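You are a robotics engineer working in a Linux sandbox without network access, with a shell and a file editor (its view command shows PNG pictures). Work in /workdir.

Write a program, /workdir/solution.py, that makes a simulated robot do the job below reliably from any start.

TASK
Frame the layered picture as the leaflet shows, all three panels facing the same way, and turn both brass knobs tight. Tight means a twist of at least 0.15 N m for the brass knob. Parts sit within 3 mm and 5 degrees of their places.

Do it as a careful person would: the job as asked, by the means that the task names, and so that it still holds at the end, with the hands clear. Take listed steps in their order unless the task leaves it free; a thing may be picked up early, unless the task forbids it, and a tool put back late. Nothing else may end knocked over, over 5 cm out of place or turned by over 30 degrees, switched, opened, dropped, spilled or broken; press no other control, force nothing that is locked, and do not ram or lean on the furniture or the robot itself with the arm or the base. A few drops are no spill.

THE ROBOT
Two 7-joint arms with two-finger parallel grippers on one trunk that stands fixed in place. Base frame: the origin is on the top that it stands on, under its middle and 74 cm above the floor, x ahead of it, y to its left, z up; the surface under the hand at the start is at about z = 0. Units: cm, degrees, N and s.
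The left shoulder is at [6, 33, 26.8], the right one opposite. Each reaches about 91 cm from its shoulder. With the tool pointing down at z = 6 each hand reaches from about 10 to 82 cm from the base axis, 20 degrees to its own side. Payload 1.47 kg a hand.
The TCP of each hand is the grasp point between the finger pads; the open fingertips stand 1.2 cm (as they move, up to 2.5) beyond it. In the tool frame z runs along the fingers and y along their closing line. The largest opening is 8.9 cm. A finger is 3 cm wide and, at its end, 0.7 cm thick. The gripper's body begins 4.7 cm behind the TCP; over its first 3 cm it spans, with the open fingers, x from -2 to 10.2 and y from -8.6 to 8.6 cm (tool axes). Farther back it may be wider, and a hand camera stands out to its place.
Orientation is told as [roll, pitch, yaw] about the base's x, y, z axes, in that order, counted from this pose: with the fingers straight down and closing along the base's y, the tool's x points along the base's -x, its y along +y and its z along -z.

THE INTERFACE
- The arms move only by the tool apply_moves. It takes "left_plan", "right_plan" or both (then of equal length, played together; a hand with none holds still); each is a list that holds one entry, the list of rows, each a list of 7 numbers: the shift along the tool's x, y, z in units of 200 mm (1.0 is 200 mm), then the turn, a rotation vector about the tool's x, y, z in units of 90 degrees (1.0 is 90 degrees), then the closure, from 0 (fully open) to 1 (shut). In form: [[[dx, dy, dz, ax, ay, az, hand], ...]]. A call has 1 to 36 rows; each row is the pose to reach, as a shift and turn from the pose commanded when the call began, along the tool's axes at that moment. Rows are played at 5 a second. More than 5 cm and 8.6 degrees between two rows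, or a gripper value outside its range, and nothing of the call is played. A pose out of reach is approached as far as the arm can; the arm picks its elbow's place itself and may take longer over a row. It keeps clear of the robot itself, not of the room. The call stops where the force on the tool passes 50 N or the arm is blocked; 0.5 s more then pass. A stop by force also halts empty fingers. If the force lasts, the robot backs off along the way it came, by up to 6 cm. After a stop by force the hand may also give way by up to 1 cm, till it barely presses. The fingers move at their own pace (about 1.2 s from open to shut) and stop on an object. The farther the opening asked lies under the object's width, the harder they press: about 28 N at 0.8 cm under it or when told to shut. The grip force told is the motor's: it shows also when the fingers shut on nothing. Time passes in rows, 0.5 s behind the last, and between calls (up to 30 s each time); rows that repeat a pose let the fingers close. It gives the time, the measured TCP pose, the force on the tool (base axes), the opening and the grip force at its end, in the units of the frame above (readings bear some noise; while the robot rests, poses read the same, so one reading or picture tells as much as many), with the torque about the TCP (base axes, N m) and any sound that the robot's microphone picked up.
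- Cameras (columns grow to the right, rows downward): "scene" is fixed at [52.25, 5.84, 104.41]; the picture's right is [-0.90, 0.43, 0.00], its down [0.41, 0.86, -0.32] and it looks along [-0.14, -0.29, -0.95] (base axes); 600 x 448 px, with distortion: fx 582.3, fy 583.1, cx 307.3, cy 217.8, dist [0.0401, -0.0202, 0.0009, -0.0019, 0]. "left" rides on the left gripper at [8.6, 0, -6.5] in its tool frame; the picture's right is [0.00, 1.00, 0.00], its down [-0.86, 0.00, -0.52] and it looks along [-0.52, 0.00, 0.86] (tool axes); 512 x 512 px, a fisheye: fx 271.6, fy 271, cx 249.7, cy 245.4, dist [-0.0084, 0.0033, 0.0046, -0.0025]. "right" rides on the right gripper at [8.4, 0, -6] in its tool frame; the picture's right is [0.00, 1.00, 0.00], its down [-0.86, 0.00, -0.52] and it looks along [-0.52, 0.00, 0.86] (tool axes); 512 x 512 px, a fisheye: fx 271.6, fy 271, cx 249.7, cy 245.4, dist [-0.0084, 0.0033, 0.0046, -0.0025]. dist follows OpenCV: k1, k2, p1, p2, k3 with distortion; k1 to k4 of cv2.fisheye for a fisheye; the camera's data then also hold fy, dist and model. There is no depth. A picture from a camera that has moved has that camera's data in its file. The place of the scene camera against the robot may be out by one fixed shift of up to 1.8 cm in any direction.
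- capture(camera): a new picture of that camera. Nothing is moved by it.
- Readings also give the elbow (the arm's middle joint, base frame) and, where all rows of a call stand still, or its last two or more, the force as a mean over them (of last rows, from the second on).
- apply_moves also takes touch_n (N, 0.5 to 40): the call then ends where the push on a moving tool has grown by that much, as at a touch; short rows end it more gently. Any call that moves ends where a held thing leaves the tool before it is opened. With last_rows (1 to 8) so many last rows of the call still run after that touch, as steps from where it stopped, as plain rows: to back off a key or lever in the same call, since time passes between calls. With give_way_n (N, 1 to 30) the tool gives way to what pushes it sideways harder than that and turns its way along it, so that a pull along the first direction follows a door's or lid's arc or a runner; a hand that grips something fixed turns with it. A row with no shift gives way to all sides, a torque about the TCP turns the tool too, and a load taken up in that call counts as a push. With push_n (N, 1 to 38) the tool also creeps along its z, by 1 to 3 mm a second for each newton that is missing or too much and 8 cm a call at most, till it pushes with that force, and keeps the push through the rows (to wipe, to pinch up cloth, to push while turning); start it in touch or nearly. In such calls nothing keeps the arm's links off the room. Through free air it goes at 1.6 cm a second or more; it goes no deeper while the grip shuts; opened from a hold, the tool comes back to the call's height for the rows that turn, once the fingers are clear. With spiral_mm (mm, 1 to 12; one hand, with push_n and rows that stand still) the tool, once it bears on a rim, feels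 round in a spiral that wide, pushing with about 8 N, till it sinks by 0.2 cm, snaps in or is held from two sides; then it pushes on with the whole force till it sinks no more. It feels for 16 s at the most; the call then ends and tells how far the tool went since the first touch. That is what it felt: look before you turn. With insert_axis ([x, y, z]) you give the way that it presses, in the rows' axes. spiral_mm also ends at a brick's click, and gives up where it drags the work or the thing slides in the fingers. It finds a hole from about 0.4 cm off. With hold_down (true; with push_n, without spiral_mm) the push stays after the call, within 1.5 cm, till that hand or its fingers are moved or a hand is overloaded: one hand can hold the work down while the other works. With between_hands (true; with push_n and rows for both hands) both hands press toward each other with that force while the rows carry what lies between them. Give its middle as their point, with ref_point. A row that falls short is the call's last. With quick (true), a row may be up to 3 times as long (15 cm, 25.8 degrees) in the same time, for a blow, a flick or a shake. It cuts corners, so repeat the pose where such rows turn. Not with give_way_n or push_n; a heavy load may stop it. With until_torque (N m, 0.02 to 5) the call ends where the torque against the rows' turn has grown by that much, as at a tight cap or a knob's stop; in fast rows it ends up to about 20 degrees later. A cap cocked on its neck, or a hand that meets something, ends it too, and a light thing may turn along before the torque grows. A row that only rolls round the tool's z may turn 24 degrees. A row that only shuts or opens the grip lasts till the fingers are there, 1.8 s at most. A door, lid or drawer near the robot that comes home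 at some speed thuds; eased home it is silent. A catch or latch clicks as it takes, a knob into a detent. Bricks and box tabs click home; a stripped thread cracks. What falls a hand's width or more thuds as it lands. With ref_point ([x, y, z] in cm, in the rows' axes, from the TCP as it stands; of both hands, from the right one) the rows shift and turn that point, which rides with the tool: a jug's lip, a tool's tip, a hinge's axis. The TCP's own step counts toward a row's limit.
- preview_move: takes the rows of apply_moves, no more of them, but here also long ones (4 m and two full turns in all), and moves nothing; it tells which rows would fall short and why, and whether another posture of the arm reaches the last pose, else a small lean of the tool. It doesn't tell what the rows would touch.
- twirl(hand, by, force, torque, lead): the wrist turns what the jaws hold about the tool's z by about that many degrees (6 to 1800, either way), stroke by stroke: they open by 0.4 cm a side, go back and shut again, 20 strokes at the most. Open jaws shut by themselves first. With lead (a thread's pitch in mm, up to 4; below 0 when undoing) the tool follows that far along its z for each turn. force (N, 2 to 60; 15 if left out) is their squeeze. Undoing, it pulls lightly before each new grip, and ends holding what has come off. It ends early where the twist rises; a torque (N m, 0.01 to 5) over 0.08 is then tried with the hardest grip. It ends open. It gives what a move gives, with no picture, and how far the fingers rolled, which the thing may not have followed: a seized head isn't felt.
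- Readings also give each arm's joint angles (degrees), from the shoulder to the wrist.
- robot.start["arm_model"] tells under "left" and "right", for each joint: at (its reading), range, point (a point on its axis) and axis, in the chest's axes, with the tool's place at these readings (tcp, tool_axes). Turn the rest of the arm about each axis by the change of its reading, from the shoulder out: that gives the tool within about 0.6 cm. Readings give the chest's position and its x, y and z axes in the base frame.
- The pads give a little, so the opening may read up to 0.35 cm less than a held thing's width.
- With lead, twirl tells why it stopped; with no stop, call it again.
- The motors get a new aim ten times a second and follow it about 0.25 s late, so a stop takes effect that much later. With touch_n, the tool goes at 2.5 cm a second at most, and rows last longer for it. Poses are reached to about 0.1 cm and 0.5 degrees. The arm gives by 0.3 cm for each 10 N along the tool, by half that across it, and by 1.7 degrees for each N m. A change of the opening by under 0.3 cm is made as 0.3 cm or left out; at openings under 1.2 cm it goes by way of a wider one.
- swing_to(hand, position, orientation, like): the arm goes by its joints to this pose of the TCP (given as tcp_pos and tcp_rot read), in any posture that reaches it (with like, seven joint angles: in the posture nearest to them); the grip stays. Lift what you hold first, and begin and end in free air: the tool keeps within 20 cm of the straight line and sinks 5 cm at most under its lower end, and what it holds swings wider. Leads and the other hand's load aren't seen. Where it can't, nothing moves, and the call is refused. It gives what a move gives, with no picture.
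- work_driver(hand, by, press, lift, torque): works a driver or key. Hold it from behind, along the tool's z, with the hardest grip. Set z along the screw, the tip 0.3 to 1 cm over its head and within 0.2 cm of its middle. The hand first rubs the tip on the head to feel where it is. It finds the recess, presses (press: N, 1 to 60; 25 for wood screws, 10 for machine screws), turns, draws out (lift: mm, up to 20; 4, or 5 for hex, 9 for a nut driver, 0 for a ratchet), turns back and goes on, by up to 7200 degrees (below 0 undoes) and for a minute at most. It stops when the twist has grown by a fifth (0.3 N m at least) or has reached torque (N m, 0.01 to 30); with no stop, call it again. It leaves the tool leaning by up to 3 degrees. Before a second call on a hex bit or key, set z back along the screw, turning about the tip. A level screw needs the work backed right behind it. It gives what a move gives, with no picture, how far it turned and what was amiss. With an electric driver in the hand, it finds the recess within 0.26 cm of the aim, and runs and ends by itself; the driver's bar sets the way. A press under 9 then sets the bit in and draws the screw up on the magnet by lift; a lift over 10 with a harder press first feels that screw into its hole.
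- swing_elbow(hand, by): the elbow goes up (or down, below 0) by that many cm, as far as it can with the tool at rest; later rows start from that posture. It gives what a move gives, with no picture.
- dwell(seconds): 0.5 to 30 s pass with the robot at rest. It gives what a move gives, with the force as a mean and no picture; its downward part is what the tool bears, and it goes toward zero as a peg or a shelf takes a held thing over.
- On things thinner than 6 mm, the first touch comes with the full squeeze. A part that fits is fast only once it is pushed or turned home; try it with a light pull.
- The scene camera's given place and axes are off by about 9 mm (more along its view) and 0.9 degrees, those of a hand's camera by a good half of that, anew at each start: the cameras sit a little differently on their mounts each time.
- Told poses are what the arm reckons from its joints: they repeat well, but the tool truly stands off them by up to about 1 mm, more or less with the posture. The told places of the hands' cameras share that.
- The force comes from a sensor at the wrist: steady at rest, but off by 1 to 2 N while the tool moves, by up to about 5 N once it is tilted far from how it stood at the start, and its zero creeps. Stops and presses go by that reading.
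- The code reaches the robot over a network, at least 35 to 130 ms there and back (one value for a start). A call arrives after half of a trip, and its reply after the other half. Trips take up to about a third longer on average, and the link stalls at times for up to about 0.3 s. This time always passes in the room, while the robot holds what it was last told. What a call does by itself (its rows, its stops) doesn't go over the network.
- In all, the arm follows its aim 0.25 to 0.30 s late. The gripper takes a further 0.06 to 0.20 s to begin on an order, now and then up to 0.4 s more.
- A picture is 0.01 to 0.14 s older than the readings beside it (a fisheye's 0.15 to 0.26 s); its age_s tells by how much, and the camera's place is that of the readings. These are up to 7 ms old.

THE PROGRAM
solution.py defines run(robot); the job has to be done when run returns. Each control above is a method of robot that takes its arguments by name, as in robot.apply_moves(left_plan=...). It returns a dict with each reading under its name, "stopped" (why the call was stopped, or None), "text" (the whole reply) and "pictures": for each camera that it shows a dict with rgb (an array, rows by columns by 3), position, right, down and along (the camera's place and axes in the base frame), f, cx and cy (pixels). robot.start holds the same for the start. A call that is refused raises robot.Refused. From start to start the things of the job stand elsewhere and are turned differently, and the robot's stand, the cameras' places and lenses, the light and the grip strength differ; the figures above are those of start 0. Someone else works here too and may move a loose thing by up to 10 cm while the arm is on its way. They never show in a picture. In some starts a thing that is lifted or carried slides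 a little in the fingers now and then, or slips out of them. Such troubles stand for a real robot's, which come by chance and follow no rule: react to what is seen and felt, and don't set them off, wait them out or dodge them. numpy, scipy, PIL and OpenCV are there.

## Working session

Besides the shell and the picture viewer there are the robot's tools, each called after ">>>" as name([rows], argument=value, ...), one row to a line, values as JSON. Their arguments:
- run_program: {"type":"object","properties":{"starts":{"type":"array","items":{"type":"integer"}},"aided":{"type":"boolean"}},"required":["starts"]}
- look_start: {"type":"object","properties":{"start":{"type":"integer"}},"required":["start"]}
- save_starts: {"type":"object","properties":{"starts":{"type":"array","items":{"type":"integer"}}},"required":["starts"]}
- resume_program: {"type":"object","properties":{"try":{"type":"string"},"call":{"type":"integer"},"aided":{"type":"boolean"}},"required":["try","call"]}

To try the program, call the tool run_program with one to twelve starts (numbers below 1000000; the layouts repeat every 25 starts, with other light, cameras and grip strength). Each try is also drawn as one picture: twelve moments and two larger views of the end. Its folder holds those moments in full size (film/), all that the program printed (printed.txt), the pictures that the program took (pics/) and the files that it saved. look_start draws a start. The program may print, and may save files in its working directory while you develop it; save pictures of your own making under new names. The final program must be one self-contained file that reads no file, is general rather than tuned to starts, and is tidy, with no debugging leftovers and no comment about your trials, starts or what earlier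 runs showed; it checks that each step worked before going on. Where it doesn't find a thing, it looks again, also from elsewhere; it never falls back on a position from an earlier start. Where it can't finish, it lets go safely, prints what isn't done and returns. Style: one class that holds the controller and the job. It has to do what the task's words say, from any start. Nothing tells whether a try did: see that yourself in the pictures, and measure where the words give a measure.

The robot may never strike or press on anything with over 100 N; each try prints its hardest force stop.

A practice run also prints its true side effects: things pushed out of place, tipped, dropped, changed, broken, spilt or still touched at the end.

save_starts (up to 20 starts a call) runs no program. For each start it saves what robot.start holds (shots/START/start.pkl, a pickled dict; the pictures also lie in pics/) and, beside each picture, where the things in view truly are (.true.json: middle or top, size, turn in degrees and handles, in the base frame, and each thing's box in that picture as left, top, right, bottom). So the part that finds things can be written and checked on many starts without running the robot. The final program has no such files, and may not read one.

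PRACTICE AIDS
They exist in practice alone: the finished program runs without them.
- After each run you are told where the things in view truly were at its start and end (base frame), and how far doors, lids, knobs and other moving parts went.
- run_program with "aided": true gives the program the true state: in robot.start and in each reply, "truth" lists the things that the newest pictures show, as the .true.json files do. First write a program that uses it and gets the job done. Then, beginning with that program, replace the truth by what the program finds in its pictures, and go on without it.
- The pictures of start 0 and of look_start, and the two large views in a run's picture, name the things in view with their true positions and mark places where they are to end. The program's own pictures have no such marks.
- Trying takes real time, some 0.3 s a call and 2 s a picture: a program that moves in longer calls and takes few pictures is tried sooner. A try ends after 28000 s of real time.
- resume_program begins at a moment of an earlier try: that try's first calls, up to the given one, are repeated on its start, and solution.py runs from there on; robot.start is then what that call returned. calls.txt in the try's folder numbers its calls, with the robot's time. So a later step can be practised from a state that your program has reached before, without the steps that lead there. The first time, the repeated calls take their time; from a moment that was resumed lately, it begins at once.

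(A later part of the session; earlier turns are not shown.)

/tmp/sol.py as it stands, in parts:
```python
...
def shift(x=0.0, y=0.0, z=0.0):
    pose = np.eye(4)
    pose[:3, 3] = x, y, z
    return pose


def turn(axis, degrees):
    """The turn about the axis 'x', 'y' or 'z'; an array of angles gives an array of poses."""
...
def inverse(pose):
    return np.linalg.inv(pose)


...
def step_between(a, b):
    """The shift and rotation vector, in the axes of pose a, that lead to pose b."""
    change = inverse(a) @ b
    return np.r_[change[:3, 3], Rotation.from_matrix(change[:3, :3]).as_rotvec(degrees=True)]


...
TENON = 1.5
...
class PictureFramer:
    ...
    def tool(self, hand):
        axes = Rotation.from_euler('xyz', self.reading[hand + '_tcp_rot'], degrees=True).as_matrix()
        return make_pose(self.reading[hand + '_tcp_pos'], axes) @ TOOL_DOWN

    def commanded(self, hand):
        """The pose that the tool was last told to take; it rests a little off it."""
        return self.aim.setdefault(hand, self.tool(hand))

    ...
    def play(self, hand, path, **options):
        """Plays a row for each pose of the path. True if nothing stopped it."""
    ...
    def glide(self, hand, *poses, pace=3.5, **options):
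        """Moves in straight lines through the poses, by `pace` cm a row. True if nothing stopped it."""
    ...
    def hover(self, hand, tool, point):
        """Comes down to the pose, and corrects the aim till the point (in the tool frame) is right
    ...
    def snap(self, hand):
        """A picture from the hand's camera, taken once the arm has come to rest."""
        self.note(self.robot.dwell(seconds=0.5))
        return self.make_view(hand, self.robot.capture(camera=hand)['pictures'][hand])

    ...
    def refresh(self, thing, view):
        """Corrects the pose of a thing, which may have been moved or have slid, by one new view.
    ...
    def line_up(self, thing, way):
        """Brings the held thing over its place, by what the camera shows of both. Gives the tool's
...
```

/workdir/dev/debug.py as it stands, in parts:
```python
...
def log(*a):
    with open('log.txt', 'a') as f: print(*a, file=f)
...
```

```bash
cd /workdir && cat src/3_vision.py
```

```text
    # ------------------------------------------------------------ seeing

    def snap(self, hand):
        """A picture from the hand's camera, taken once the arm has come to rest."""
        self.note(self.robot.dwell(seconds=0.5))
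        return self.make_view(hand, self.robot.capture(camera=hand)['pictures'][hand])

    def make_view(self, hand, picture):
        if hand not in self.mount:
            axes = Rotation.from_matrix(np.column_stack([picture[name] for name in ('right', 'down', 'along')]))
            self.mount[hand] = inverse(self.tool(hand)) @ make_pose(picture['position'], axes.as_matrix())
        gripper = place_boxes(self.tool(hand), grown(gripper_boxes(self.width(hand))[:10], 0.12))
        robot = np.vstack([gripper, grown(TRUNK, 0.5), column_boxes(hand), self.arm_solid(OTHER[hand]),
                           arm_boxes(hand, self.joints(hand))])
        rows, columns = np.indices(picture['rgb'].shape[:2])
        inside = np.hypot(columns - picture['cx'], rows - picture['cy']) < 1.05 * picture['f']
        inside = cv2.erode(inside.astype(np.uint8), np.ones((9, 9)), borderValue=0)
        return Record(hand=hand, lens=picture, tool=self.tool(hand), robot=robot, inside=inside,
                      light=None, materials=None)

    def camera(self, view):
        return view.tool @ self.mount[view.hand]

    def nearest_views(self, views, point, count):
        """Those of the views that show the point best, the very best last."""
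        def cost(view):
            camera = self.camera(view)
            screens = np.vstack([view.robot] + [solid_of(t) for t in self.all_of('leaflet')])
            unseen = (not sample(view.inside, project(view.lens, camera, point[None]))[0]
                      or hidden(point[None], camera[:3, 3], screens)[0])
            return np.linalg.norm(camera[:3, 3] - point) + 1000 * unseen + 25 * (view.hand not in self.calibrated)
        return sorted(views, key=cost, reverse=True)[-count:]

    def look_round(self, points, distance, ignore=(), hands=HANDS, spin=0.0):
        """Gives one view of the points after the other, from different sides. With spin, the hand
        is also turned differently for each."""
        middle, options = points.mean(0), []
        for hand in sorted(hands, key=lambda hand: hand in self.parked):
            tools = np.array([
                flat_pose(*middle, yaw) @ TOOL_DOWN @ turn('y', lean)
                @ shift(*(-distance * scale * unit(np.array([x, y, 1])) - self.mount[hand][:3, 3]))
                for yaw in range(0, 360, 30) for lean in (-20, 0, 20) for x in (0.1, -0.5) for y in (-0.5, 0, 0.5)
                for scale in (1, 1.35)])
            costs, postures = self.postures(hand, [tools], self.hand_solid(hand), self.obstacles(hand), 3)
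            eyes, screens = (tools @ self.mount[hand])[:, :3, 3], self.obstacles(hand, ignore)
            for k in np.nonzero(costs < np.inf)[0]:
                unseen = hidden(points, eyes[k], np.vstack([screens, column_boxes(hand)]))
                costs[k] += 4 * unseen.mean() + 2 * (np.linalg.norm(eyes[k] - middle) / distance - 1)
            options.append((np.sort(costs)[30], hand, tools, eyes, costs, postures))
            if options[-1][0] < 1.5:
                break
        _, hand, tools, eyes, costs, postures = min(options, key=lambda option: option[0])
        if len(hands) > 1:
            self.calibrate(hand)
        while costs.min() < np.inf:
            k = np.argmin(costs + np.linalg.norm(postures - self.joints(hand), axis=1) / 200)
            self.travel(hand, postures[k])
            yield self.snap(hand)
            costs += 2 * ramp(angle_between(eyes - middle, eyes[k] - middle), 60, 5)
            costs += spin * ramp(angle_between(tools[:, :3, 0], tools[k, :3, 0]), 150, 0)
        raise RuntimeError('there is no place to look from')

    def find_edges(self, thing, view, camera, reach, screens):
        """Looks for the thing's edges within `reach` pixels of where its pose puts them."""
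        shape = SHAPES[thing.kind]
        eye = place(inverse(thing.pose), camera[:3, 3])
        rows = np.vstack([shape.edges] + round_edges(thing.kind, eye))
        sight = unit(eye - rows[:, :3])
        first, second = np.sum(rows[:, 6:9] * sight, 1) > 0, np.sum(rows[:, 9:12] * sight, 1) > 0
        crease = first & second
        contrast = np.where(crease, rows[:, 13], rows[:, 12]).astype(int)
        inward = -rows[:, 9:12] - rows[:, 6:9] * ~crease[:, None]
        across = unit(np.cross(sight, rows[:, 3:6]))
        across *= np.where(np.sum(across * inward, 1) < 0, -1, 1)[:, None]
        points = place(thing.pose, rows[:, :3])
        across, along = across @ thing.pose[:3, :3].T, rows[:, 3:6] @ thing.pose[:3, :3].T
        pixel, ahead, inner = project(view.lens, camera, np.stack(
            [points, points + 0.01 * along, points + 0.01 * across]))
        seen = (first | second) & (contrast != NONE) & (sample(view.inside, pixel) > 0)
        if thing.kind != 'knob':
            screens = np.vstack([screens, grown(solid_of(thing), -0.03)])
        if seen.any():
            seen[seen] = ~hidden(points[seen], camera[:3, 3], np.vstack([screens, view.robot]))
        if not seen.any():
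            return None
        pixel, contrast, tangent = pixel[seen], contrast[seen], (ahead - pixel)[seen] * 100
        weight = np.minimum(np.linalg.norm(tangent, axis=1), 16) * rows[seen, 14] / 10
        tangent = unit(tangent)
        normal = tangent[:, ::-1] * (1, -1)
        scale = np.sum((inner[seen] - pixel) * normal, 1) * 100
        normal *= np.sign(scale)[:, None]

        if view.light is None:
            view.light = cv2.GaussianBlur((view.lens['rgb'] / np.float32(255)) ** np.float32(2.2), (0, 0), 0.7)
        steps = np.arange(-np.ceil(reach) - 2, np.ceil(reach) + 2.1, 0.5)
        line = pixel[:, None] + steps[:, None] * normal[:, None]
        profile = sum(sample(view.light, line + k * tangent[:, None], cv2.INTER_CUBIC) for k in (-1.5, 0, 1.5)) / 3
        slope = np.linalg.norm(profile[:, 4:-2] - profile[:, 2:-4], axis=2)
        tone = np.log(np.maximum(profile, 0) + 0.004) / 2.2
        jump, steps = tone[:, 7:-1] - tone[:, 1:-7], steps[4:-4]
        jump = np.where((contrast == ANY)[:, None], 0.7 * np.linalg.norm(jump, axis=2),
                        np.maximum(np.sum(jump * CONTRAST[contrast][:, None], 2), 0))
        before, here, after = slope[:, :-2], slope[:, 1:-1], slope[:, 2:]
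        strength = jump ** 2 / (jump ** 2 + 0.12 ** 2) * ((here >= before) & (here > after))
        best = np.arange(len(pixel)), (strength * np.exp(-(steps / reach) ** 2)).argmax(1)
        bend = np.minimum(before[best] - 2 * here[best] + after[best], -1e-9)
        offset = steps[best[1]] + np.clip(0.25 * (before[best] - after[best]) / bend, -0.25, 0.25)
        return Record(points=points[seen], gain=across[seen] * np.abs(scale)[:, None], offset=offset,
                      strength=strength[best], weight=weight, faint=(crease[seen] & (contrast == ANY)))

    def fit(self, thing, views, reaches=(8, 5, 3, 2, 1.5), slack=LOOSE, calibrate=()):
        """Moves the thing with all that sits in it, and the mounts of the cameras to calibrate, till
        its edges lie on those in the views. Each view but the last may be a little off as a whole,
        as the arm's readings are.

        Gives the weight of the edges in sight (seen), the share of them that was met (match), and
        the weight of those met less a part of those missed (evidence).
        """
        members = self.family(thing)
        screens = [grown(np.vstack([boxes()] + [solid_of(t) for t in self.others([member])]), -0.08)
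                   for member in members]
        pivot = (thing.pose if thing.kind in PANELS and slack is not LOOSE else
                 self.tool(thing.hand) @ shift(z=PAD_MIDDLE) if thing.hand else shift(*middle_of(thing)))
        tools = [view.tool for view in views]
        errors = [(0.4, 0.4) if view.hand not in {*self.calibrated, *calibrate} else
                  (0.001, 0.001) if view is views[-1] and not calibrate else (0.045, 0.07) for view in views]
        spread = np.r_[slack, (1, 1, 1, 0.7, 0.7, 0.7) * len(calibrate), np.repeat(errors, 3)]
        moved = np.zeros(len(spread))
        for reach in reaches:
            normal, right, tally = np.diag(spread ** -2.0), -moved / spread ** 2, np.zeros(3)
            for (member, screen), (k, view) in itertools.product(zip(members, screens), enumerate(views)):
                camera = tools[k] @ self.mount[view.hand]
                edges = self.find_edges(member, view, camera, reach, screen)
                if edges is None:
                    continue
                blocks = {0: (pivot, 1), 1 + len(calibrate) + k: (tools[k], -1)}
                if view.hand in calibrate:
                    blocks[1 + calibrate.index(view.hand)] = (camera, -1)
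                columns = np.concatenate([6 * block + np.arange(6) for block in blocks])
                slopes = np.hstack([sign * part @ frame[:3, :3] for frame, sign in blocks.values() for part in (
                    edges.gain, np.radians(np.cross(edges.points - frame[:3, 3], edges.gain)))])
                weight = edges.weight * edges.strength / (max(0.4, reach / 2.5) ** 2 + edges.offset ** 2)
                normal[np.ix_(columns, columns)] += slopes.T @ (slopes * weight[:, None])
                right[columns] += slopes.T @ (weight * edges.offset)
                met, plain = edges.strength * np.exp(-(edges.offset / 1.2) ** 2), edges.weight * ~edges.faint
                tally += plain.sum(), plain @ met, edges.weight @ (met - np.where(edges.faint, 0.15, 0.35))
            change = np.linalg.solve(normal, right)
            moved += change
            steps = iter(change.reshape(-1, 6))
            self.relocate(thing, pivot @ twist(next(steps)) @ inverse(pivot) @ thing.pose)
            for hand in calibrate:
                self.mount[hand] = self.mount[hand] @ twist(next(steps))
            tools = [tool @ twist(next(steps)) for tool in tools]
        return Record(seen=tally[0], match=tally[1] / (tally[0] + 1), evidence=tally[2], pose=thing.pose)

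    def best_fit(self, thing, poses, views, *settings):
        """Fits the thing from each of the poses and keeps the fit with most evidence. Its lead tells
        how far it is ahead of the next."""
        fits = []
        for pose in poses:
            self.relocate(thing, pose)
            fits.append(self.fit(thing, views, *settings))
        fits.sort(key=lambda fit: -fit.evidence)
        fits[0].lead = fits[0].evidence - fits[min(1, len(fits) - 1)].evidence
        self.relocate(thing, fits[0].pose)
        return fits[0]

    def refresh(self, thing, view):
        """Corrects the pose of a thing, which may have been moved or have slid, by one new view.
        False if the view shows that it isn't there."""
        before, pads = thing.pose, view.tool @ shift(z=PAD_MIDDLE)
        if not thing.hand:
            slack, starts, reaches = FLAT, [before], (16, 11, 7, 5, 3, 2, 1.5)
        elif thing.kind in (*PANELS, 'knob'):
            slack, starts, reaches = LEVEL, [before @ shift(x) for x in np.arange(-1.5, 1.6, 0.25)], (8, 5, 3, 2, 1.5)
        else:
            slack, reaches = GRIPPED, (10, 6, 4, 3, 2, 1.5)
            starts = [pads @ shift(x, 0, z) @ turn('y', angle) @ inverse(pads) @ before
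                      for x in (0, -0.7, 0.7) for z in (0, 0.7) for angle in range(-15, 16, 5)]
        near = self.best_fit(thing, [before], [view], reaches[-4 if thing.hand else -3:], np.minimum(slack, KNOWN))
        far = self.best_fit(thing, starts, [view], reaches, slack)
        if near.seen < (25 if thing.kind in ('plinth', 'rack') else 6):
            self.relocate(thing, before)
            return True
        fit = far if far.match > max(near.match + 0.06, 0.45) and far.evidence > near.evidence + 1 else near
        self.relocate(thing, fit.pose)
        if thing.hand:
            thing.hold = inverse(view.tool) @ thing.pose
        return fit.match > (0.28 if thing.kind == 'knob' else 0.33 if thing.hand else 0.4)

    def plan_map(self, views, names, height, screens=()):
        """For each cell of the grid at this height, the share of the views that show these materials."""
        points = np.dstack([GRID, np.full(GRID.shape[:2], height, np.float32)])
        shown, total = np.zeros((2,) + GRID.shape[:2], np.float32)
        for view in views:
            camera, usable = self.camera(view), view.inside.copy()
            for box in corners(np.vstack([view.robot, *screens])):
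                outline = project(view.lens, camera, ((box[:, None] + box) / 2).reshape(-1, 3))
                if sample(view.inside, outline).any():
                    cv2.fillConvexPoly(usable, cv2.convexHull(outline.astype(np.int32)), 0)
            pixels = project(view.lens, camera, points)
            weight = sample(usable, pixels) * (2500 / np.sum((points - np.float32(camera[:3, 3])) ** 2, -1)) ** 1.5
            shown += weight * sample(self.material(view, names), pixels) / 255
            total += weight
        return shown / (total + 0.05)

    def material(self, view, names):
        if view.materials is None:
            view.materials = materials(view.lens['rgb'])
        return np.max([view.materials[name] for name in names], axis=0)

    def footprint(self, solid, margin):
        """The grid's cells that lie under the boxes."""
        mask = np.zeros(GRID.shape[:2], np.uint8)
        for box in corners(grown(solid, margin)):
            cells = np.round((box[:, :2] - GRID[0, 0]) / CELL).astype(np.int32)
            cv2.fillConvexPoly(mask, cv2.convexHull(cells), 1)
        return mask > 0

    def open_map(self, views, names, height, without=()):
        """A plan map of the table that leaves out the leaflet, the frame and the known things of some kinds."""
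        screens = [solid_of(t)[:2] for t in self.all_of('leaflet')] + [solid_of(t) for t in self.things if t.done]
        plan = self.plan_map(views, names, height, [grown(solid, 0.7) for solid in screens])
        for thing in self.all_of(*without):
            plan[self.footprint(solid_of(thing), 0.4)] *= 0.3
        return plan * self.table

    # ------------------------------------------------------------ finding the things

    def find(self, kind, views):
        """Looks in the views for one more thing of this kind, and adds it to the known ones."""
        propose, reaches, slack, least = {
            'leaflet': (self.leaflet_poses, (20, 14, 10, 6, 4, 3, 2), FLAT, 0.25),
            'plinth': (self.plinth_poses, (12, 8, 5, 3, 2, 1.5), FLAT, 0.4),
            'rack': (self.rack_poses, (12, 8, 5, 3, 2, 1.5), FLAT, 0.25),
            'board': (self.board_poses, (12, 8, 5, 3, 2, 1.5), FLAT, 0.2),
            'rail': (self.rail_poses, (8, 5, 3, 2, 1.5), LOOSE, 0.45),
            'post': (self.post_poses, (10, 7, 5, 3, 2, 1.5), LOOSE, 0.4),
            'knob': (self.knob_poses, (8, 5, 3, 2, 1.5), LOOSE, 0.35),
        }.get(kind, (self.panel_poses, (5, 3, 2, 1.5), SLOTTED, 0.35))
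        fits, goals = [], self.goals(kind) if kind in self.steps_left()[:1] else []
        for poses in [*propose(views, kind), *([spot_pose(goal, goal.poses[0])] for goal in goals)]:
            thing = new_thing(kind, poses[0])
            fit = self.best_fit(thing, poses, self.nearest_views(views, middle_of(thing), 6), reaches, slack)
            if all(np.linalg.norm(middle_of(thing) - middle_of(twin)) > 1.8 for twin in self.all_of(kind)):
                fits.append(fit)
        fits = [fit for fit in fits if fit.match > least]
        if not fits:
            return None
        best = max(fits, key=lambda fit: fit.evidence / (fit.seen + 20))
        racks = [rack for rack in self.all_of('rack') for slot in SLOTS
                 if kind in PANELS and np.all(np.less(apart(rack.pose @ slot, best.pose), (1, 10)))]
        self.things.append(new_thing(kind, best.pose, *racks))
        return self.things[-1]

    def leaflet_poses(self, views, _):
        layers = []
        for height in (5, 13, 22):
            filled = ramp(self.plan_map(views, ['table', 'floor', 'wood'], height), 0.3, 0.1)
            filled *= ramp(self.plan_map(views, ['pale'], height), 0.15, 0.4)
            y = -9.9 + height * np.tan(np.radians(30))
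            layers.append((filled, [(0.33, 0, y + 1, 40, 2), (-0.2, 0, y - 4, 40, 3),
                                    (-0.06, 25, y, 4, 2), (-0.06, -25, y, 4, 2)]))
        return [[flat_pose(x, y, 0, yaw)] for x, y, yaw in best_matches(layers, range(0, 360, 6), 0, 3, 2, 6)]

    def plinth_poses(self, views, _):
        layers = [(self.open_map(views, ['pale'], PLINTH_TOP), framed(25, 8.5))]
        return [[flat_pose(x, y, 0, yaw)] for x, y, yaw in best_matches(layers, range(0, 180, 6), 0.2, 2, 2)]

    def rack_poses(self, views, _):
        layers = [(self.open_map(views, ['wood', *PANELS], 1.5), framed(21.5, 16, 2, 1.0)),
                  (self.open_map(views, ['meadow', 'sky'], 6), [(1, 0, 0, 20, 14)])]
        return [[flat_pose(x, y, 0, yaw + k) for k in (0, 90)]
                for x, y, yaw in best_matches(layers, range(0, 180, 6), 0.2, 4, 2, 6)]

    def board_poses(self, views, _):
        plan = self.open_map(views, ['wood', 'brass'], 0.8, ['rack']) + 0.5 * self.open_map(views, ['black'], 2)
        return [[flat_pose(x, y, 0, yaw + k) for k in (0, 90, 180, 270)]
                for x, y, yaw in best_matches([(plan, framed(25, 22, 2, 1.0))], range(0, 180, 6), 0.2, 2, 2)]

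    def rail_poses(self, views, _):
        layers = [(self.open_map(views, ['black'], 2, ['rack']), framed(22.6, 4.6))]
        return [[flat_pose(x, y, z, yaw) for z in (1.2, 2.4)]
                for x, y, yaw in best_matches(layers, range(0, 180, 4), 0.35, 3)]

    def post_poses(self, views, _):
        known = ['rail', 'post']
        upright = np.min([self.open_map(views, ['black'], z, known) for z in (5, 9, 13)], axis=0)
        for x, y, _ in best_matches([(upright, [(1, 0, 0, 2, 2), (-0.5, 0, 0, 10, 10)])], [0], 0.25, 4):
            yield [flat_pose(x, y, 2.1, yaw) @ shift(-0.2) for yaw in range(0, 180, 30)]
        lying = self.open_map(views, ['black'], 2.5, known)
        for x, y, yaw in best_matches([(lying, framed(12.5, 4.6))], range(0, 180, 6), 0.3, 3):
            yield [flat_pose(x, y, z, yaw + k) @ turn('y', -90) @ shift(-0.2, 0, -POST_HEIGHT / 2)
                   for k in (0, 180) for z in (1.5, 3.3)]

    def knob_poses(self, views, _):
        layers = [(self.open_map(views, ['brass'], 1.8, ['knob']), [(1, 0, 0, 2, 2), (-0.5, 0, 0, 6, 6)])]
        return [[pose_along((x, y, 1.7), axis, X) for axis in (Z, X, -X, Y, -Y)]
                for x, y, _ in best_matches(layers, [0], 0.2, 4)]

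    def panel_poses(self, views, _):
        return [[rack.pose @ slot] for rack in self.all_of('rack') for slot in self.free_slots(rack)]

    def free_slots(self, rack):
        """The poses that a panel can have in the rack's empty slots."""
        taken = [(inverse(rack.pose) @ panel.pose)[:3, 3] for panel in self.all_of(*PANELS)]
        return [slot for slot in SLOTS if all(np.linalg.norm(slot[:3, 3] - point) > 2 for point in taken)]

    def find_table(self, views):
        """Finds the table's strip and its bare parts. The wall rises along the edge behind the leaflet."""
        self.bare = self.open_map(views, ['table'], 0) > 0.5
        backs = (self.all_of('leaflet')[0].pose @ turn('z', np.arange(-45, 45)))[:, :3, 1]
        depths = np.arange(-150, 150)
        profiles = np.array([np.histogram(GRID[self.bare] @ back[:2], depths)[0] for back in backs], np.float32)
        profiles = cv2.blur(profiles, (5, 1))
        best = np.sum((profiles[:, 6:] - profiles[:, :-6]) ** 2, 1).argmax()
        front, rear = depths[np.nonzero(profiles[best] > 0.25 * profiles[best].max())[0][[0, -1]]]
        depth = GRID @ backs[best, :2]
        self.wall = place_boxes(pose_along((0, 0, 0), Z, backs[best]), boxes(rear, rear + 50, -200, 200, 0, 200))
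        reach = np.min([np.linalg.norm(GRID - SHOULDER[hand][:2], axis=-1) for hand in HANDS], 0)
        self.table = (depth > front - 4) & (depth < rear) & (reach < 92) & (reach > 6)
        self.bare &= self.table
```

```bash
cd /workdir && cat build.sh lg.sh dev/debug.py dev/e5.py dev/off.py dev/ed.py; ls runs | tail -20
```

```text
#!/bin/bash
# build.sh final | dev [try call] [experiment file]
cd /workdir; cat src/[1-9]*.py > solution.py
if [ "$1" != final ]; then cat dev/debug.py >> solution.py; fi
if [ -n "$2" ]; then sed -i "s/^RESUME = None/RESUME = ('$2', $3)/" solution.py; fi
if [ -n "$4" ]; then cat $4 >> solution.py; fi
python3 -c "import solution" && rm -rf __pycache__
#!/bin/bash
# lg.sh run [all|mid]: short log
for d in /workdir/runs/$1*; do echo "== $(basename $d)"; if [ "$2" = all ]; then cat $d/log.txt; elif [ "$2" = mid ]; then grep -vE "swing . +p|apply . +p|^ +held|^ +\[" $d/log.txt; else grep -vE " swing | apply |REFUSED|^ +held|^ +\[| twirl " $d/log.txt; fi | grep -v '^  File\|^     *[~^]' | sed -E 's/ +/ /g; s/\[ /[/g; s/ \]/]/g; s/stopped in row/row/; s/ \((right|left) hand\)//; s/-?0\.( |\])/0\1/g; s/([ [-])0\./\1./g; s/ True//; s/refresh/ref/' | cut -c1-230; done


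# ======================= DEV ONLY =======================
import pickle, time, traceback, os
np.set_printoptions(precision=2, suppress=True, linewidth=200)
RESUME = None
LOG = []
def log(*a):
    with open('log.txt', 'a') as f: print(*a, file=f)
import builtins
def print(*a, file=None):
    builtins.print(*a, file=file)
    if file is None: log('!!', *a)
class Spy:
    def __init__(s, robot): s.r = robot; s.start = robot.start; s.Refused = robot.Refused; s.n = RESUME[1] if RESUME else 0; s.truth = {}; s.pics = 0
    def __getattr__(s, name):
        def call(**k):
            s.n += 1
            try: r = getattr(s.r, name)(**k)
            except s.r.Refused as e:
                s.n -= 1; log(f'   #{s.n} {name} REFUSED {str(e)[:300]}', np.round(k.get('like', [])), np.round(k.get('position', []))); raise
            if 'truth' in r: s.truth = r['truth']
            h = k.get('hand') or next((x[:-5] for x in k if x.endswith('_plan')), None)
            if name == 'capture': s.pics += 1
            if h and name != 'preview_move':
                o = {a: b for a, b in k.items() if not a.endswith('_plan') and a not in ('hand', 'position', 'orientation', 'like')}
                dev = np.abs(np.array(r[h + '_joint angles']) - k['like']).max() if 'like' in k else 0
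                log(f"   #{s.n} t{r['time_s']:.0f} {name[:5]} {h[0]} {o or ''} p{np.array(r[h + '_tcp_pos'])} F{np.round(r[h + '_wrist_force'], 1)} w{r[h + '_grip_width']}",
                    f"UNLIKE {np.round(k['like'])} {np.round(r[h + '_joint angles'])}" if dev > 12 else '', 'STOP ' + r['stopped'].replace('the force on the tool changed by as much as was asked','touch').split('; the commanded')[0][:200] if r['stopped'] else '',
                    *[f'{a}={b}' for a, b in r.items() if a not in s.start and a not in ('stopped', 'text', 'truth') and 'mean force' not in a and 'joints allow' not in a and not a.startswith('stopped')])
                if name == 'twirl' or 'spiral_mm' in k: log('      ', [l for l in r['text'].split('\n') if not l.startswith(('left_', 'right_', 'chest', 'time'))], r[h + '_wrist_torque'])
            return r
        return call
class Dev(PictureFramer):
    def err(s, t):
        c = [u for u in s.robot.truth if t.kind in u['name'].split()[-1:] + u['name'].split()[:1]]
        if not c: return ''
        u = min(c, key=lambda u: np.linalg.norm(middle_of(t) - u['centre']))
        return f"err{middle_of(t) - u['centre']} tilt {angle_between(t.pose[:3, 2], Z):.1f}/{u['tilt']}"
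    def note(s, r):
        ok = super().note(r)
        for t in s.things:
            if t.hand and s.robot.truth and 'pictures' not in r or t.hand and s.robot.truth and not r['pictures']: log('         held', s.err(t))
        return ok
    def state(s): return {k: v for k, v in s.__dict__.items() if k != 'robot'}
    def snap(s, hand):
        v = super().snap(hand); os.makedirs('st', exist_ok=True)
        pickle.dump((s.state(), v), open(f'st/v{s.robot.n}.pkl', 'wb')); return v
    def refresh(s, t, view):
        b = t.pose; ok = super().refresh(t, view); a = t.pose
        f = s.fit(t, [view], (2,), (1e-4,) * 6)
        log(f'  #{s.robot.n} refresh {t.kind} {ok} m{f.match:.2f} seen{f.seen:.0f}', step_between(b, a), s.err(t)); return ok
    def best_fit(s, *a, **k):
        s.last_fit = super().best_fit(*a, **k); return s.last_fit
    def examine(s, t):
        ok = super().examine(t); f = s.last_fit
        log(f' #{s.robot.n} examine {t.kind} {ok} m{f.match:.2f} lead{f.lead:.1f}', middle_of(t), s.err(t)); return ok
    def pick(s, t, w):
        log(f' #{s.robot.n} pick {t.kind} {w.hand} cost{w.cost:.1f} lean{angle_between((spot_pose(w.spot, w.pose) @ w.grasp.pose)[:3, 2], -Z):.0f}', w.joints.round(), 'grasp', w.grasp.pose[:3, 3], w.grasp.pose[:3, 2]); return super().pick(t, w)
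    def put(s, t, w):
        pickle.dump((s.state(), t, w), open(f'st/p{s.robot.n}.pkl', 'wb'))
        log(f' #{s.robot.n} put {t.kind} final={w.spot.final} cost{w.cost:.1f} lean{angle_between((spot_pose(w.spot, w.pose) @ w.grasp.pose)[:3, 2], -Z):.0f}', w.joints.round()); return super().put(t, w)
    def find_again(s, t, views):
        ok = super().find_again(t, views); log(f' #{s.robot.n} find_again {t.kind} {len(views)} {ok}', middle_of(t), s.err(t)); return ok
    def calibrate(s, h):
        if h not in s.calibrated: super().calibrate(h); log(' calibrated', h, s.mount[h][:3, 3], s.err(s.all_of('plinth')[0]))
    def survey(s):
        if not s.things:
            super().survey(); log('survey', *[f'{t.kind}{s.err(t)[3:].split(" tilt")[0]}' for t in s.things])
    def level_out(s, t): log(f' #{s.robot.n} level_out'); return super().level_out(t)
    def install(s, kind):
        os.makedirs('st', exist_ok=True); pickle.dump(s.state(), open(f'st/s{s.robot.n}.pkl', 'wb'))
        log(f"#{s.robot.n} INSTALL {kind} t{s.reading['time_s']:.0f}"); return super().install(kind)
def run(robot):
    F = Dev(Spy(robot)); t0 = time.time(); os.makedirs('st', exist_ok=True)
    try:
        if RESUME:
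            d = f'/workdir/runs/{RESUME[0]}/st/'
            if os.path.exists(d + f's{RESUME[1]}.pkl'): F.__dict__.update(pickle.load(open(d + f's{RESUME[1]}.pkl', 'rb')))
            if RESUME[0].startswith('009') and F.things:
                for p in F.all_of(*PANELS): p.base, = F.all_of('rack')
                for p in F.things: p.misses = 0
            for p in F.things: vars(p).setdefault('failed', []); vars(p).setdefault('tight', False)
            F.balked = {h: [] for h in HANDS}
            if F.things and 'experiment' in globals(): return experiment(F)
            if not F.things:
                st, t, w = pickle.load(open(d + f'p{RESUME[1]}.pkl', 'rb')); F.__dict__.update(st)
                if 'experiment' in globals(): return experiment(F, t, w)
                F.put(t, w)
        F.run()
    except Exception: log(traceback.format_exc()); print(traceback.format_exc().splitlines()[-1])
    print('done', sum(t.done for t in F.things), 'calls', F.robot.n, 'pics', F.robot.pics, 'real', round(time.time() - t0), 'cpu', round(time.process_time()))
def experiment(F,t,w):
    h=w.hand;tool=F.line_up(t,w);B=w.spot.base.pose;G=tool@t.hold;out=[]
    for off in itertools.product(np.arange(-3,4)*.06,np.arange(-2,3)*.06):
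        rim=shift(*(G[:2,:2]@off),TENON)@tool
        F.glide(h,shift(z=.6)@rim,shift(z=.2)@rim,pace=.3)
        a=step_between(shift(z=TENON)@G@shift(z=-TENON),F.tool(h)@t.hold@shift(z=-TENON))
        F.glide(h,shift(z=-.7)@rim,pace=.12,touch_n=7)
        b=step_between(shift(z=TENON)@G@shift(z=-TENON),F.tool(h)@t.hold@shift(z=-TENON))
        log('RESULT',np.array(off),a,b);out.append((off,a,b))
        F.glide(h,shift(z=.6)@rim,pace=.7)
    F.refresh(t,F.snap(h));pickle.dump(out,open('o.pkl','wb'));log(F.reading['text'])
import sys,glob,pickle,time,os
sys.path.insert(0,'/workdir')
import numpy as np,cv2
from mont import mont
np.set_printoptions(precision=2,suppress=True,linewidth=170)
open('/tmp/sol.py','w').write(''.join(open(f).read() for f in sorted(glob.glob('/workdir/src/[1-9]*.py'))))
exec(compile(open('/tmp/sol.py').read(),'/tmp/sol.py','exec'))
class Dummy:
    start={}
def overlay(F,view,things=None,scale=2,size=None,gamma=.7):
    cam=F.camera(view);things=things or F.things
    c=np.array([256,200.]) if size is None else project(view.lens,cam,middle_of(things[0])[None])[0].clip(60,450)
    size=size or (int(512*scale),int(400*scale))
    M=np.array([[scale,0,size[0]/2-scale*c[0]],[0,scale,size[1]/2-scale*c[1]]],float)
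    im=cv2.warpAffine((255*(view.lens['rgb'][:,:,::-1]/255.)**gamma).astype(np.uint8),M,size,flags=cv2.INTER_CUBIC)
    for t in things:
        e=F.find_edges(t,view,cam,2,grown(np.vstack([boxes()]+[solid_of(u) for u in F.things if u is not t]),-.08))
        if e is None: continue
        for p,o,s in zip(project(view.lens,cam,e.points)@M[:,:2].T+M[:,2],e.offset,e.strength):
            cv2.circle(im,tuple(np.round(p).astype(int)),1,(0,255,0) if abs(o)<1 and s>.4 else (0,0,255),-1)
    return im
def survey(d):
    F=PictureFramer(Dummy);V=[]
    for r in pickle.load(open(d+'/log.pkl','rb')):
        (h,c),=r['pictures'].items();F.reading=r['reading']
        V.append(F.make_view(h,c))
    return F,V
def load(run,n):
    st,v=pickle.load(open(glob.glob(f'/workdir/runs/{run}*/st/v{n}.pkl')[0],'rb'));F=PictureFramer(Dummy);F.__dict__.update(st);return F,v
def views(run): return sorted(int(os.path.basename(f)[1:-4]) for f in glob.glob(f'/workdir/runs/{run}*/st/v*.pkl'))
def sub(f,*pairs):
    s=open(f).read()
    for a,b in zip(pairs[::2],pairs[1::2]):
        assert s.count(a)==1,(s.count(a),a)
        s=s.replace(a,b)
    open(f,'w').write(s)
def block(f,a,b,new):
    s=open(f).read();i=s.index(a);j=s.index(b,i+1) if b else len(s);open(f,'w').write(s[:i]+new+s[j:])
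B,M,V,J,K,D='src/1_base.py','src/2_motion.py','src/3_vision.py','src/4_job.py','src/5_skills.py','dev/debug.py'
017_start10
017_start2
017_start3
018_start3
019_start3
020_start206
020_start212
020_start220
020_start224
021_start0
022_start224
023_start224
024_start301
024_start306
024_start309
024_start311
024_start318
024_start320
024_start321
024_start323
```

```bash
cd /workdir && grep -n "" runs/024_start323/log.txt | sed -n '1,175p' | grep -v "held" | sed -E 's/ +/ /g' | cut -c1-170 | sed -n '25,130p'
```

```text
25: #50 t75 swing r p[ 30.15 -21.41 12.09] F[ 0.2 -0.3 0. ] w5.98 
26: #52 refresh post True m0.69 seen70 [ 0.01 0.05 -0.02 0.05 -0.01 0.01] err[-0.05 -0.03 0.03] tilt 80.0/80
27: #53 t77 apply r p[ 30.15 -21.4 12.09] F[ 0.2 -0.3 0.1] w5.98 
28: #54 t80 apply r {'touch_n': 5} p[ 29.31 -19.41 5.78] F[ 0.3 0. -0.1] w5.98 
29: #55 t82 apply r p[ 29.29 -19.42 5.78] F[-0.1 -0.1 0.3] w4.62 
30: #56 t83 apply r {'touch_n': 15} p[ 29.31 -19.43 6.44] F[ 0.2 -0.2 -1.1] w4.62 
32: #57 t85 apply r p[ 30.09 -21.27 12.07] F[ 0.3 -0.4 -0.9] w4.62 
34: #57 put post final=True cost0.8 lean60 [ 6. 21. 4. 107. 18. 109. 18.]
35: #58 t90 swing r p[ 35.57 -19.32 18.64] F[ 0.4 0.1 -0.1] w4.62 
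38: #60 refresh post True m0.76 seen64 [ 0.04 0.01 -0.05 -0.32 -0.13 -0.01] err[ 0.12 -0.04 0.1 ] tilt 0.1/0
39: #60 refresh plinth True m0.93 seen53 [-0.09 -0.01 -0.01 -0. 0. 0.02] err[ 0.02 -0.04 -0.01] tilt 0.0/0
40: #61 t93 apply r p[ 35.59 -19.35 14.72] F[-0.1 0. -0.1] w4.62 
43: #63 refresh post True m0.81 seen64 [ 0.02 0. -0.01 -0.08 -0.1 0.08] err[ 0.06 -0.06 0.08] tilt 0.2/0
44: #63 refresh plinth True m0.92 seen55 [ 0.02 0.01 -0.01 -0. 0. 0.04] err[-0.01 -0.04 -0.01] tilt 0.0/0
45: #64 t95 apply r p[ 35.59 -19.35 14.75] F[ 0.1 0.2 -0.3] w4.62 
47: #65 t96 apply r p[ 35.58 -19.33 14.36] F[0.1 0. 0. ] w4.62 
49: #66 t97 apply r p[ 35.59 -19.33 14.37] F[ 0.3 0. -0.1] w4.62 
51: #67 t99 apply r {'touch_n': 8} p[ 35.7 -19.34 14. ] F[ 0.1 -0.1 0.8] w4.62 STOP stopped in row 7 (right hand): touch
53: #68 t100 apply r p[ 35.68 -19.32 14.5 ] F[ 0.1 0.2 -0.3] w4.62 
55: #69 t101 apply r p[ 35.65 -19.43 14.32] F[ 0.1 0.1 -0.3] w4.62 
57: #70 t103 apply r {'touch_n': 8} p[ 35.7 -19.43 14.11] F[-0.1 0.3 1.1] w4.62 STOP stopped in row 7 (right hand): touch
59: #71 t104 apply r p[ 35.7 -19.41 14.59] F[ 0.2 0.4 -0.4] w4.62 
61: #72 t105 apply r p[ 35.62 -19.31 14.36] F[-0.3 -0.1 -0.1] w4.62 
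63: #73 t106 apply r {'touch_n': 8} p[ 35.64 -19.26 14.09] F[ 0. -0.1 0.6] w4.62 STOP stopped in row 6 (right hand): touch
65: #74 t107 apply r p[ 35.63 -19.26 14.57] F[ 0.4 0.2 -0.3] w4.62 
67: #75 t108 apply r p[ 35.53 -19.52 14.35] F[ 0.5 0. -0.2] w4.62 
69: #76 t109 apply r p[ 35.58 -19.59 14.34] F[ 0.2 -0.1 0. ] w4.62 
71: #77 t110 apply r p[ 35.68 -19.55 14.32] F[ 0.2 0.1 -0.1] w4.62 
73: #78 t111 apply r p[ 35.49 -19.49 14.28] F[-0.3 0.2 -0.3] w4.62 
75: #79 t112 apply r p[ 35.66 -19.55 14.38] F[0.2 0.2 0.1] w4.62 
77: #80 t114 apply r {'touch_n': 8} p[ 35.69 -19.51 14.09] F[0.3 0.2 0.9] w4.62 STOP stopped in row 7 (right hand): touch
79: #81 t114 apply r p[ 35.66 -19.53 14.58] F[ 0.1 0.3 -0.4] w4.62 
81: #82 t116 apply r p[ 35.43 -19.37 14.3 ] F[ 0.3 0.4 -0.5] w4.62 
83: #83 t116 apply r p[ 35.44 -19.37 14.33] F[ 0.4 0.3 -0.6] w4.62 
85: #84 t117 apply r p[ 35.36 -19.42 14.3 ] F[ 0.1 0.4 -0.7] w4.62 
87: #85 t118 apply r p[ 35.42 -19.37 14.32] F[ 0.1 0. -0.5] w4.62 
89: #86 t120 apply r {'touch_n': 8} p[ 35.47 -19.4 14.1 ] F[0. 0.1 1.3] w4.62 STOP stopped in row 6 (right hand): touch
91: #87 t121 apply r p[ 35.38 -19.32 14.6 ] F[ 0.3 0.6 -0.1] w4.62 
93: #88 t122 apply r p[ 35.66 -19.25 14.34] F[ 0.3 0.5 -0.1] w4.62 
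95: #89 t122 apply r p[ 35.73 -19.38 14.32] F[0.3 0.3 0.1] w4.62 
97: #90 t123 apply r p[ 35.72 -19.37 14.32] F[0.3 0.4 0.2] w4.62 
99: #91 t124 apply r p[ 35.65 -19.25 14.29] F[0.8 0.3 0.1] w4.62 
101: #92 t125 apply r p[ 35.72 -19.35 14.28] F[ 0.5 0.4 -0.3] w4.62 
103: #93 t127 apply r {'touch_n': 8} p[ 35.77 -19.32 14.1 ] F[0.1 0.3 0.9] w4.62 STOP stopped in row 6 (right hand): touch
105: #94 t127 apply r p[ 35.69 -19.39 14.61] F[ 0.2 0.1 -0.2] w4.62 
107: #95 t129 apply r p[ 35.58 -19.61 14.36] F[ 0.3 0.2 -0.7] w4.62 
109: #96 t129 apply r p[ 35.65 -19.54 14.33] F[ 0.3 0.6 -0.5] w4.62 
111: #97 t131 apply r {'touch_n': 8} p[ 35.73 -19.55 14.08] F[-0.2 0.4 0.5] w4.62 STOP stopped in row 6 (right hand): touch
113: #98 t132 apply r p[ 35.72 -19.51 14.58] F[ 0. 0.7 -0.5] w4.62 
115: #99 t133 apply r p[ 35.47 -19.3 14.32] F[ 0.3 0.3 -0.1] w4.62 
117: #100 t134 apply r p[ 35.42 -19.18 14.32] F[ 0.3 -0.1 -0.3] w4.62 
119: #101 t135 apply r p[ 35.42 -19.2 14.32] F[ 0.3 0.1 -0.3] w4.62 
121: #102 t135 apply r p[ 35.4 -19.35 14.3 ] F[ 0.1 0.3 -0.3] w4.62 
123: #103 t136 apply r p[ 35.41 -19.19 14.39] F[ 0.3 0.4 -0.1] w4.62 
125: #104 t138 apply r {'touch_n': 8} p[ 35.47 -19.22 14.1 ] F[0.5 0.4 1.4] w4.62 STOP stopped in row 6 (right hand): touch
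127: #105 t139 apply r p[ 35.35 -19.23 14.61] F[ 0. 0.3 -0.6] w4.62 
129: #106 t140 apply r p[ 35.39 -19.51 14.38] F[0.1 0.5 0.3] w4.62 
131: #107 t141 apply r p[ 35.38 -19.5 14.36] F[0. 0.5 0.2] w4.62 
133: #108 t142 apply r p[ 35.43 -19.42 14.32] F[0. 0.5 0. ] w4.62 
135: #109 t144 apply r {'touch_n': 8} p[ 35.53 -19.45 14.11] F[-0.2 0.5 1.6] w4.62 STOP stopped in row 7 (right hand): touch
137: #110 t144 apply r p[ 35.44 -19.35 14.6 ] F[-0.1 0.2 -0.2] w4.62 
139: #111 t146 apply r p[ 35.8 -19.39 14.32] F[ 0.2 0.3 -0.2] w4.62 
141: #112 t146 apply r p[ 35.77 -19.52 14.32] F[-0.1 0.2 -0.3] w4.62 
143: #113 t148 apply r {'touch_n': 8} p[ 35.84 -19.49 14.11] F[-0.5 0.4 0.9] w4.62 STOP stopped in row 6 (right hand): touch
145: #114 t149 apply r p[ 35.78 -19.48 14.54] F[ 0. 0.6 -0.3] w4.62 
147: #115 t150 apply r p[ 35.54 -19.15 14.37] F[ 0.1 0.4 -0.2] w4.62 
149: #116 t151 apply r p[ 35.7 -19.16 14.35] F[-0.2 0.5 -0.1] w4.62 
151: #117 t152 apply r p[ 35.62 -19.22 14.31] F[-0.4 0.4 -0.1] w4.62 
153: #118 t154 apply r {'touch_n': 8} p[ 35.65 -19.19 14.09] F[0.1 0.1 0.7] w4.62 STOP stopped in row 6 (right hand): touch
155: #119 t154 apply r p[ 35.6 -19.17 14.54] F[ 0.4 0.5 -0.2] w4.62 
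157: #120 t156 apply r p[ 35.49 -19.63 14.34] F[ 0.3 0.4 -0.1] w4.62 
159: #121 t158 apply r {'touch_n': 8} p[ 35.56 -19.64 14.11] F[0.2 0.1 1. ] w4.62 STOP stopped in row 6 (right hand): touch
161: #122 t158 apply r p[ 35.5 -19.65 14.6 ] F[ 0.1 0.7 -0.3] w4.62 
163: #123 t159 apply r p[ 35.3 -19.35 14.31] F[-0.1 -0.2 -0.2] w4.62 
165: #124 t161 apply r {'touch_n': 8} p[ 35.35 -19.33 14.09] F[0.1 0.1 1.4] w4.62 STOP stopped in row 6 (right hand): touch
167: #125 t162 apply r p[ 35.26 -19.41 14.57] F[ 0. 0.5 -0.5] w4.62 
169: #126 t163 apply r p[ 35.3 -19.43 18.09] F[0.2 0.1 0.4] w4.62 
171:!! Trying again: the post does not go into its place.
172: #126 put post final=True cost0.8 lean60 [ 5. 21. 5. 107. 18. 109. 18.]
173: #127 t164 swing r p[ 35.66 -19.34 18.74] F[0. 0.2 0.1] w4.62 
```

```bash
cd /workdir && cat > dev/e6.py <<'EOF'
def experiment(F,t,w):
    h=w.hand;tool=F.line_up(t,w);G=tool@t.hold;foot=t.hold@shift(z=-TENON)
    def rel(): return step_between(G,F.tool(h)@foot)
    for off in itertools.product(np.arange(-2,3)*.08,np.arange(-2,3)*.08):
        rim=shift(*(G[:2,:2]@off),TENON)@tool
        F.hover(h,shift(z=.3)@rim,foot[:3,3]);a=rel()
        F.glide(h,shift(z=-1.1)@F.commanded(h),pace=.12,touch_n=5);b=rel();c=b
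        if b[2]>-.5:
            s=F.commanded(h)@foot
            F.play(h,[shift(z=-.03*k)@s@turn('z',3*np.sin(k*np.pi/3))@inverse(foot) for k in range(1,25)],touch_n=14);c=rel()
        log('RESULT',np.array(off),a[[0,1,5]],b[[0,1,2,5]],c[[0,1,2,5]],F.reading['stopped'] and F.reading['stopped'][:18])
        F.glide(h,shift(z=.6-c[2])@F.commanded(h),pace=.7)
    F.refresh(t,F.snap(h))
EOF
./build.sh dev 024_start323 57 dev/e6.py
```

```text
(no output)
```

>>> resume_program(try="024_start323", call=57, aided=true)

```text
start 323: the program ran to its end; ended at 339 s after 162 calls; force stops 0; side effects: pic post1 is still touched; picture: runs/025_start323/film.png
truly, at the start (base frame, cm): picture plinth middle [42.9, -20.8, 1.4], turned -11.0 degrees; frame post middle [14.8, 0.7, 9.4], turned 138.0 degrees; frame post middle [28.1, -17.2, 3.2], turned -11.0 degrees; frame rail middle [21.7, 11.3, 1.6], turned 174.0 degrees; meadow panel middle [62.5, -41.7, 3.7], turned 109.0 degrees; hills panel middle [67.5, -40.0, 5.4], turned 109.0 degrees; sky panel middle [57.6, -43.4, 7.2], turned 109.0 degrees; brass knob middle [10.7, 3.3, 2.0], turned 159.0 degrees; brass knob middle [32.5, -0.3, 2.0], turned 162.0 degrees; leaflet middle [37.4, -56.6, 13.3], turned 138.0 degrees; panel rack middle [62.5, -41.7, 1.2], turned 109.0 degrees; moulding board middle [22.6, 3.0, 1.3], turned 138.0 degrees
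truly, at the end (base frame, cm): picture plinth middle [42.9, -20.8, 1.4], turned -11.0 degrees; frame post middle [14.8, 0.7, 9.4], turned 138.0 degrees; frame post middle [33.5, -18.7, 11.7], turned 168.0 degrees; frame rail middle [21.7, 11.3, 1.6], turned 174.0 degrees; meadow panel middle [62.5, -41.7, 3.7], turned 109.0 degrees; hills panel middle [67.5, -40.0, 5.4], turned 109.0 degrees; sky panel middle [57.6, -43.4, 7.2], turned 109.0 degrees; brass knob middle [10.7, 3.3, 2.0], turned 159.0 degrees; brass knob middle [32.5, -0.3, 2.0], turned 162.0 degrees; moulding board middle [22.6, 3.0, 1.3], turned 138.0 degrees; leaflet middle [37.4, -56.6, 13.3], turned 138.0 degrees; panel rack middle [62.5, -41.7, 1.2], turned 109.0 degrees
```

```bash
cd /workdir && d=$(ls -d runs/* | tail -1); echo $d; grep -E "RESULT|refresh" $d/log.txt | sed -E 's/ +/ /g'
```

```text
runs/025_start323
 #60 refresh post True m0.77 seen64 [ 0.04 0.02 -0.05 -0.3 -0.14 0.02] err[ 0.01 -0.04 0.09] tilt 0.5/1
 #60 refresh plinth True m0.94 seen51 [-0.03 0.01 -0. -0. 0. 0.02] err[-0.04 -0.04 -0. ] tilt 0.0/0
 #63 refresh post True m0.78 seen64 [ 0. -0.01 -0. -0.08 -0.07 0.02] err[ 0.09 -0.11 0.06] tilt 0.3/0
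 #63 refresh plinth True m0.90 seen55 [-0.04 -0. -0.01 -0. 0.01 0.01] err[-0.01 -0.05 -0.02] tilt 0.0/0
RESULT [-0.16 -0.16] [-0.15 -0.19 -0.26] [-0.18 -0.2 0.09 -0.16] [-0.25 -0.12 0.06 2.11] stopped in row 15 
RESULT [-0.16 -0.08] [-0.14 -0.07 -0.09] [-0.07 -0.05 0.07 -0.07] [-0.13 -0.05 0.06 -2.25] stopped in row 18 
RESULT [-0.16 0. ] [-0.13 0.01 0.07] [-0.12 0. 0.05 0.17] [-0.14 0.02 0.05 -0.81] stopped in row 17 
RESULT [-0.16 0.08] [-0.2 0.07 0.13] [-0.04 0.06 0.06 0.13] [-0.17 0.03 0.03 -2.07] stopped in row 18 
RESULT [-0.16 0.16] [-0.19 0.14 0.1 ] [-0.18 0.16 0.05 0.11] [-0.22 0.18 0.06 -1.78] stopped in row 18 
RESULT [-0.08 -0.16] [-0.09 -0.13 0.18] [-0.07 -0.13 0.07 0.17] [ 0.09 -0.13 0.04 -2.42] stopped in row 18 
RESULT [-0.08 -0.08] [-0.07 -0.1 -0.12] [-0.07 -0.06 0.05 -0.12] [-0.1 -0.07 0.05 -1.76] stopped in row 18 
RESULT [-0.08 0. ] [-0.1 0.06 0.03] [-0.12 0.01 0.04 0.03] [-0.11 -0.05 0.04 -1.47] stopped in row 18 
RESULT [-0.08 0.08] [-0.05 0.06 0.23] [-0.08 0.12 0.02 0.22] [-0.11 0.04 0.02 -1.63] stopped in row 18 
RESULT [-0.08 0.16] [-0.06 0.2 -0.09] [-0.04 0.22 0.04 0.01] [-0.09 0.22 0.03 -0.24] stopped in row 17 
RESULT [ 0. -0.16] [ 0.06 -0.13 -0.25] [ 0.04 -0.18 0.04 -0.16] [ 0.15 -0.14 0.03 -1.9 ] stopped in row 18 
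RESULT [ 0. -0.08] [-0.01 -0.12 -0.2 ] [ 0.01 -0.11 0.02 -0.2 ] [-0.05 -0.05 0.02 -2.26] stopped in row 19 
RESULT [0. 0.] [-0.03 0.1 -0.01] [ 0.03 0.1 0.03 -0.01] [-0.03 -0.08 0.03 -2.27] stopped in row 19 
RESULT [0. 0.08] [-0.02 0.02 -0.03] [-0.01 0.16 0.02 -0.03] [-0.03 -0.01 0. -2.53] stopped in row 18 
RESULT [0. 0.16] [0.04 0.2 0.28] [0.07 0.21 0.02 0.19] [-0.1 0.23 0. -2.18] stopped in row 18 
RESULT [ 0.08 -0.16] [ 0.09 -0.14 0.13] [ 0.07 -0.15 0.04 0.11] [ 0.15 -0.14 0.03 -2.01] stopped in row 18 
RESULT [ 0.08 -0.08] [ 0.08 -0.08 0.29] [ 0.14 -0.07 0.03 0.28] [ 0.09 -0.07 -0.01 -2.35] stopped in row 19 
RESULT [0.08 0. ] [ 0.08 0.03 -0.12] [ 0.08 0.03 -0.01 -0.22] [ 0.03 0.08 -0.01 2.34] stopped in row 16 
RESULT [0.08 0.08] [0.06 0.05 0.13] [ 0.11 0.05 -0.02 0.13] [ 0.11 0.02 -0.02 -1.27] stopped in row 18 
RESULT [0.08 0.16] [ 0.11 0.18 -0.45] [ 0.14 0.17 0.01 -0.35] [0.14 0.16 0.01 1.09] stopped in row 15 
RESULT [ 0.16 -0.16] [ 0.17 -0.1 0.01] [ 0.19 -0.07 -0.03 -0.01] [ 0.25 -0.11 -0.03 -1.86] stopped in row 18 
RESULT [ 0.16 -0.08] [ 0.26 -0.06 -0.03] [ 0.21 -0.07 -0.02 0.04] [ 0.12 0. -0.02 2.07] stopped in row 15 
RESULT [0.16 0. ] [ 0.19 0.02 -0.21] [ 0.2 0.01 -0.01 -0.22] [ 0.19 -0.06 -0.04 -1.89] stopped in row 18 
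RESULT [0.16 0.08] [ 0.19 0.07 -0.17] [ 0.13 0.08 -0.01 -0.19] [ 0.06 0.08 -0.04 1.98] stopped in row 15 
RESULT [0.16 0.16] [0.13 0.19 0.17] [ 0.17 0.21 -0.01 0.08] [-0. 0.2 -0.01 -2.28] stopped in row 18 
 #219 refresh post True m0.81 seen64 [-0.31 0.03 0.09 0.17 1.85 -0.25] err[ 0.09 -0.11 0.06] tilt 2.3/3
```

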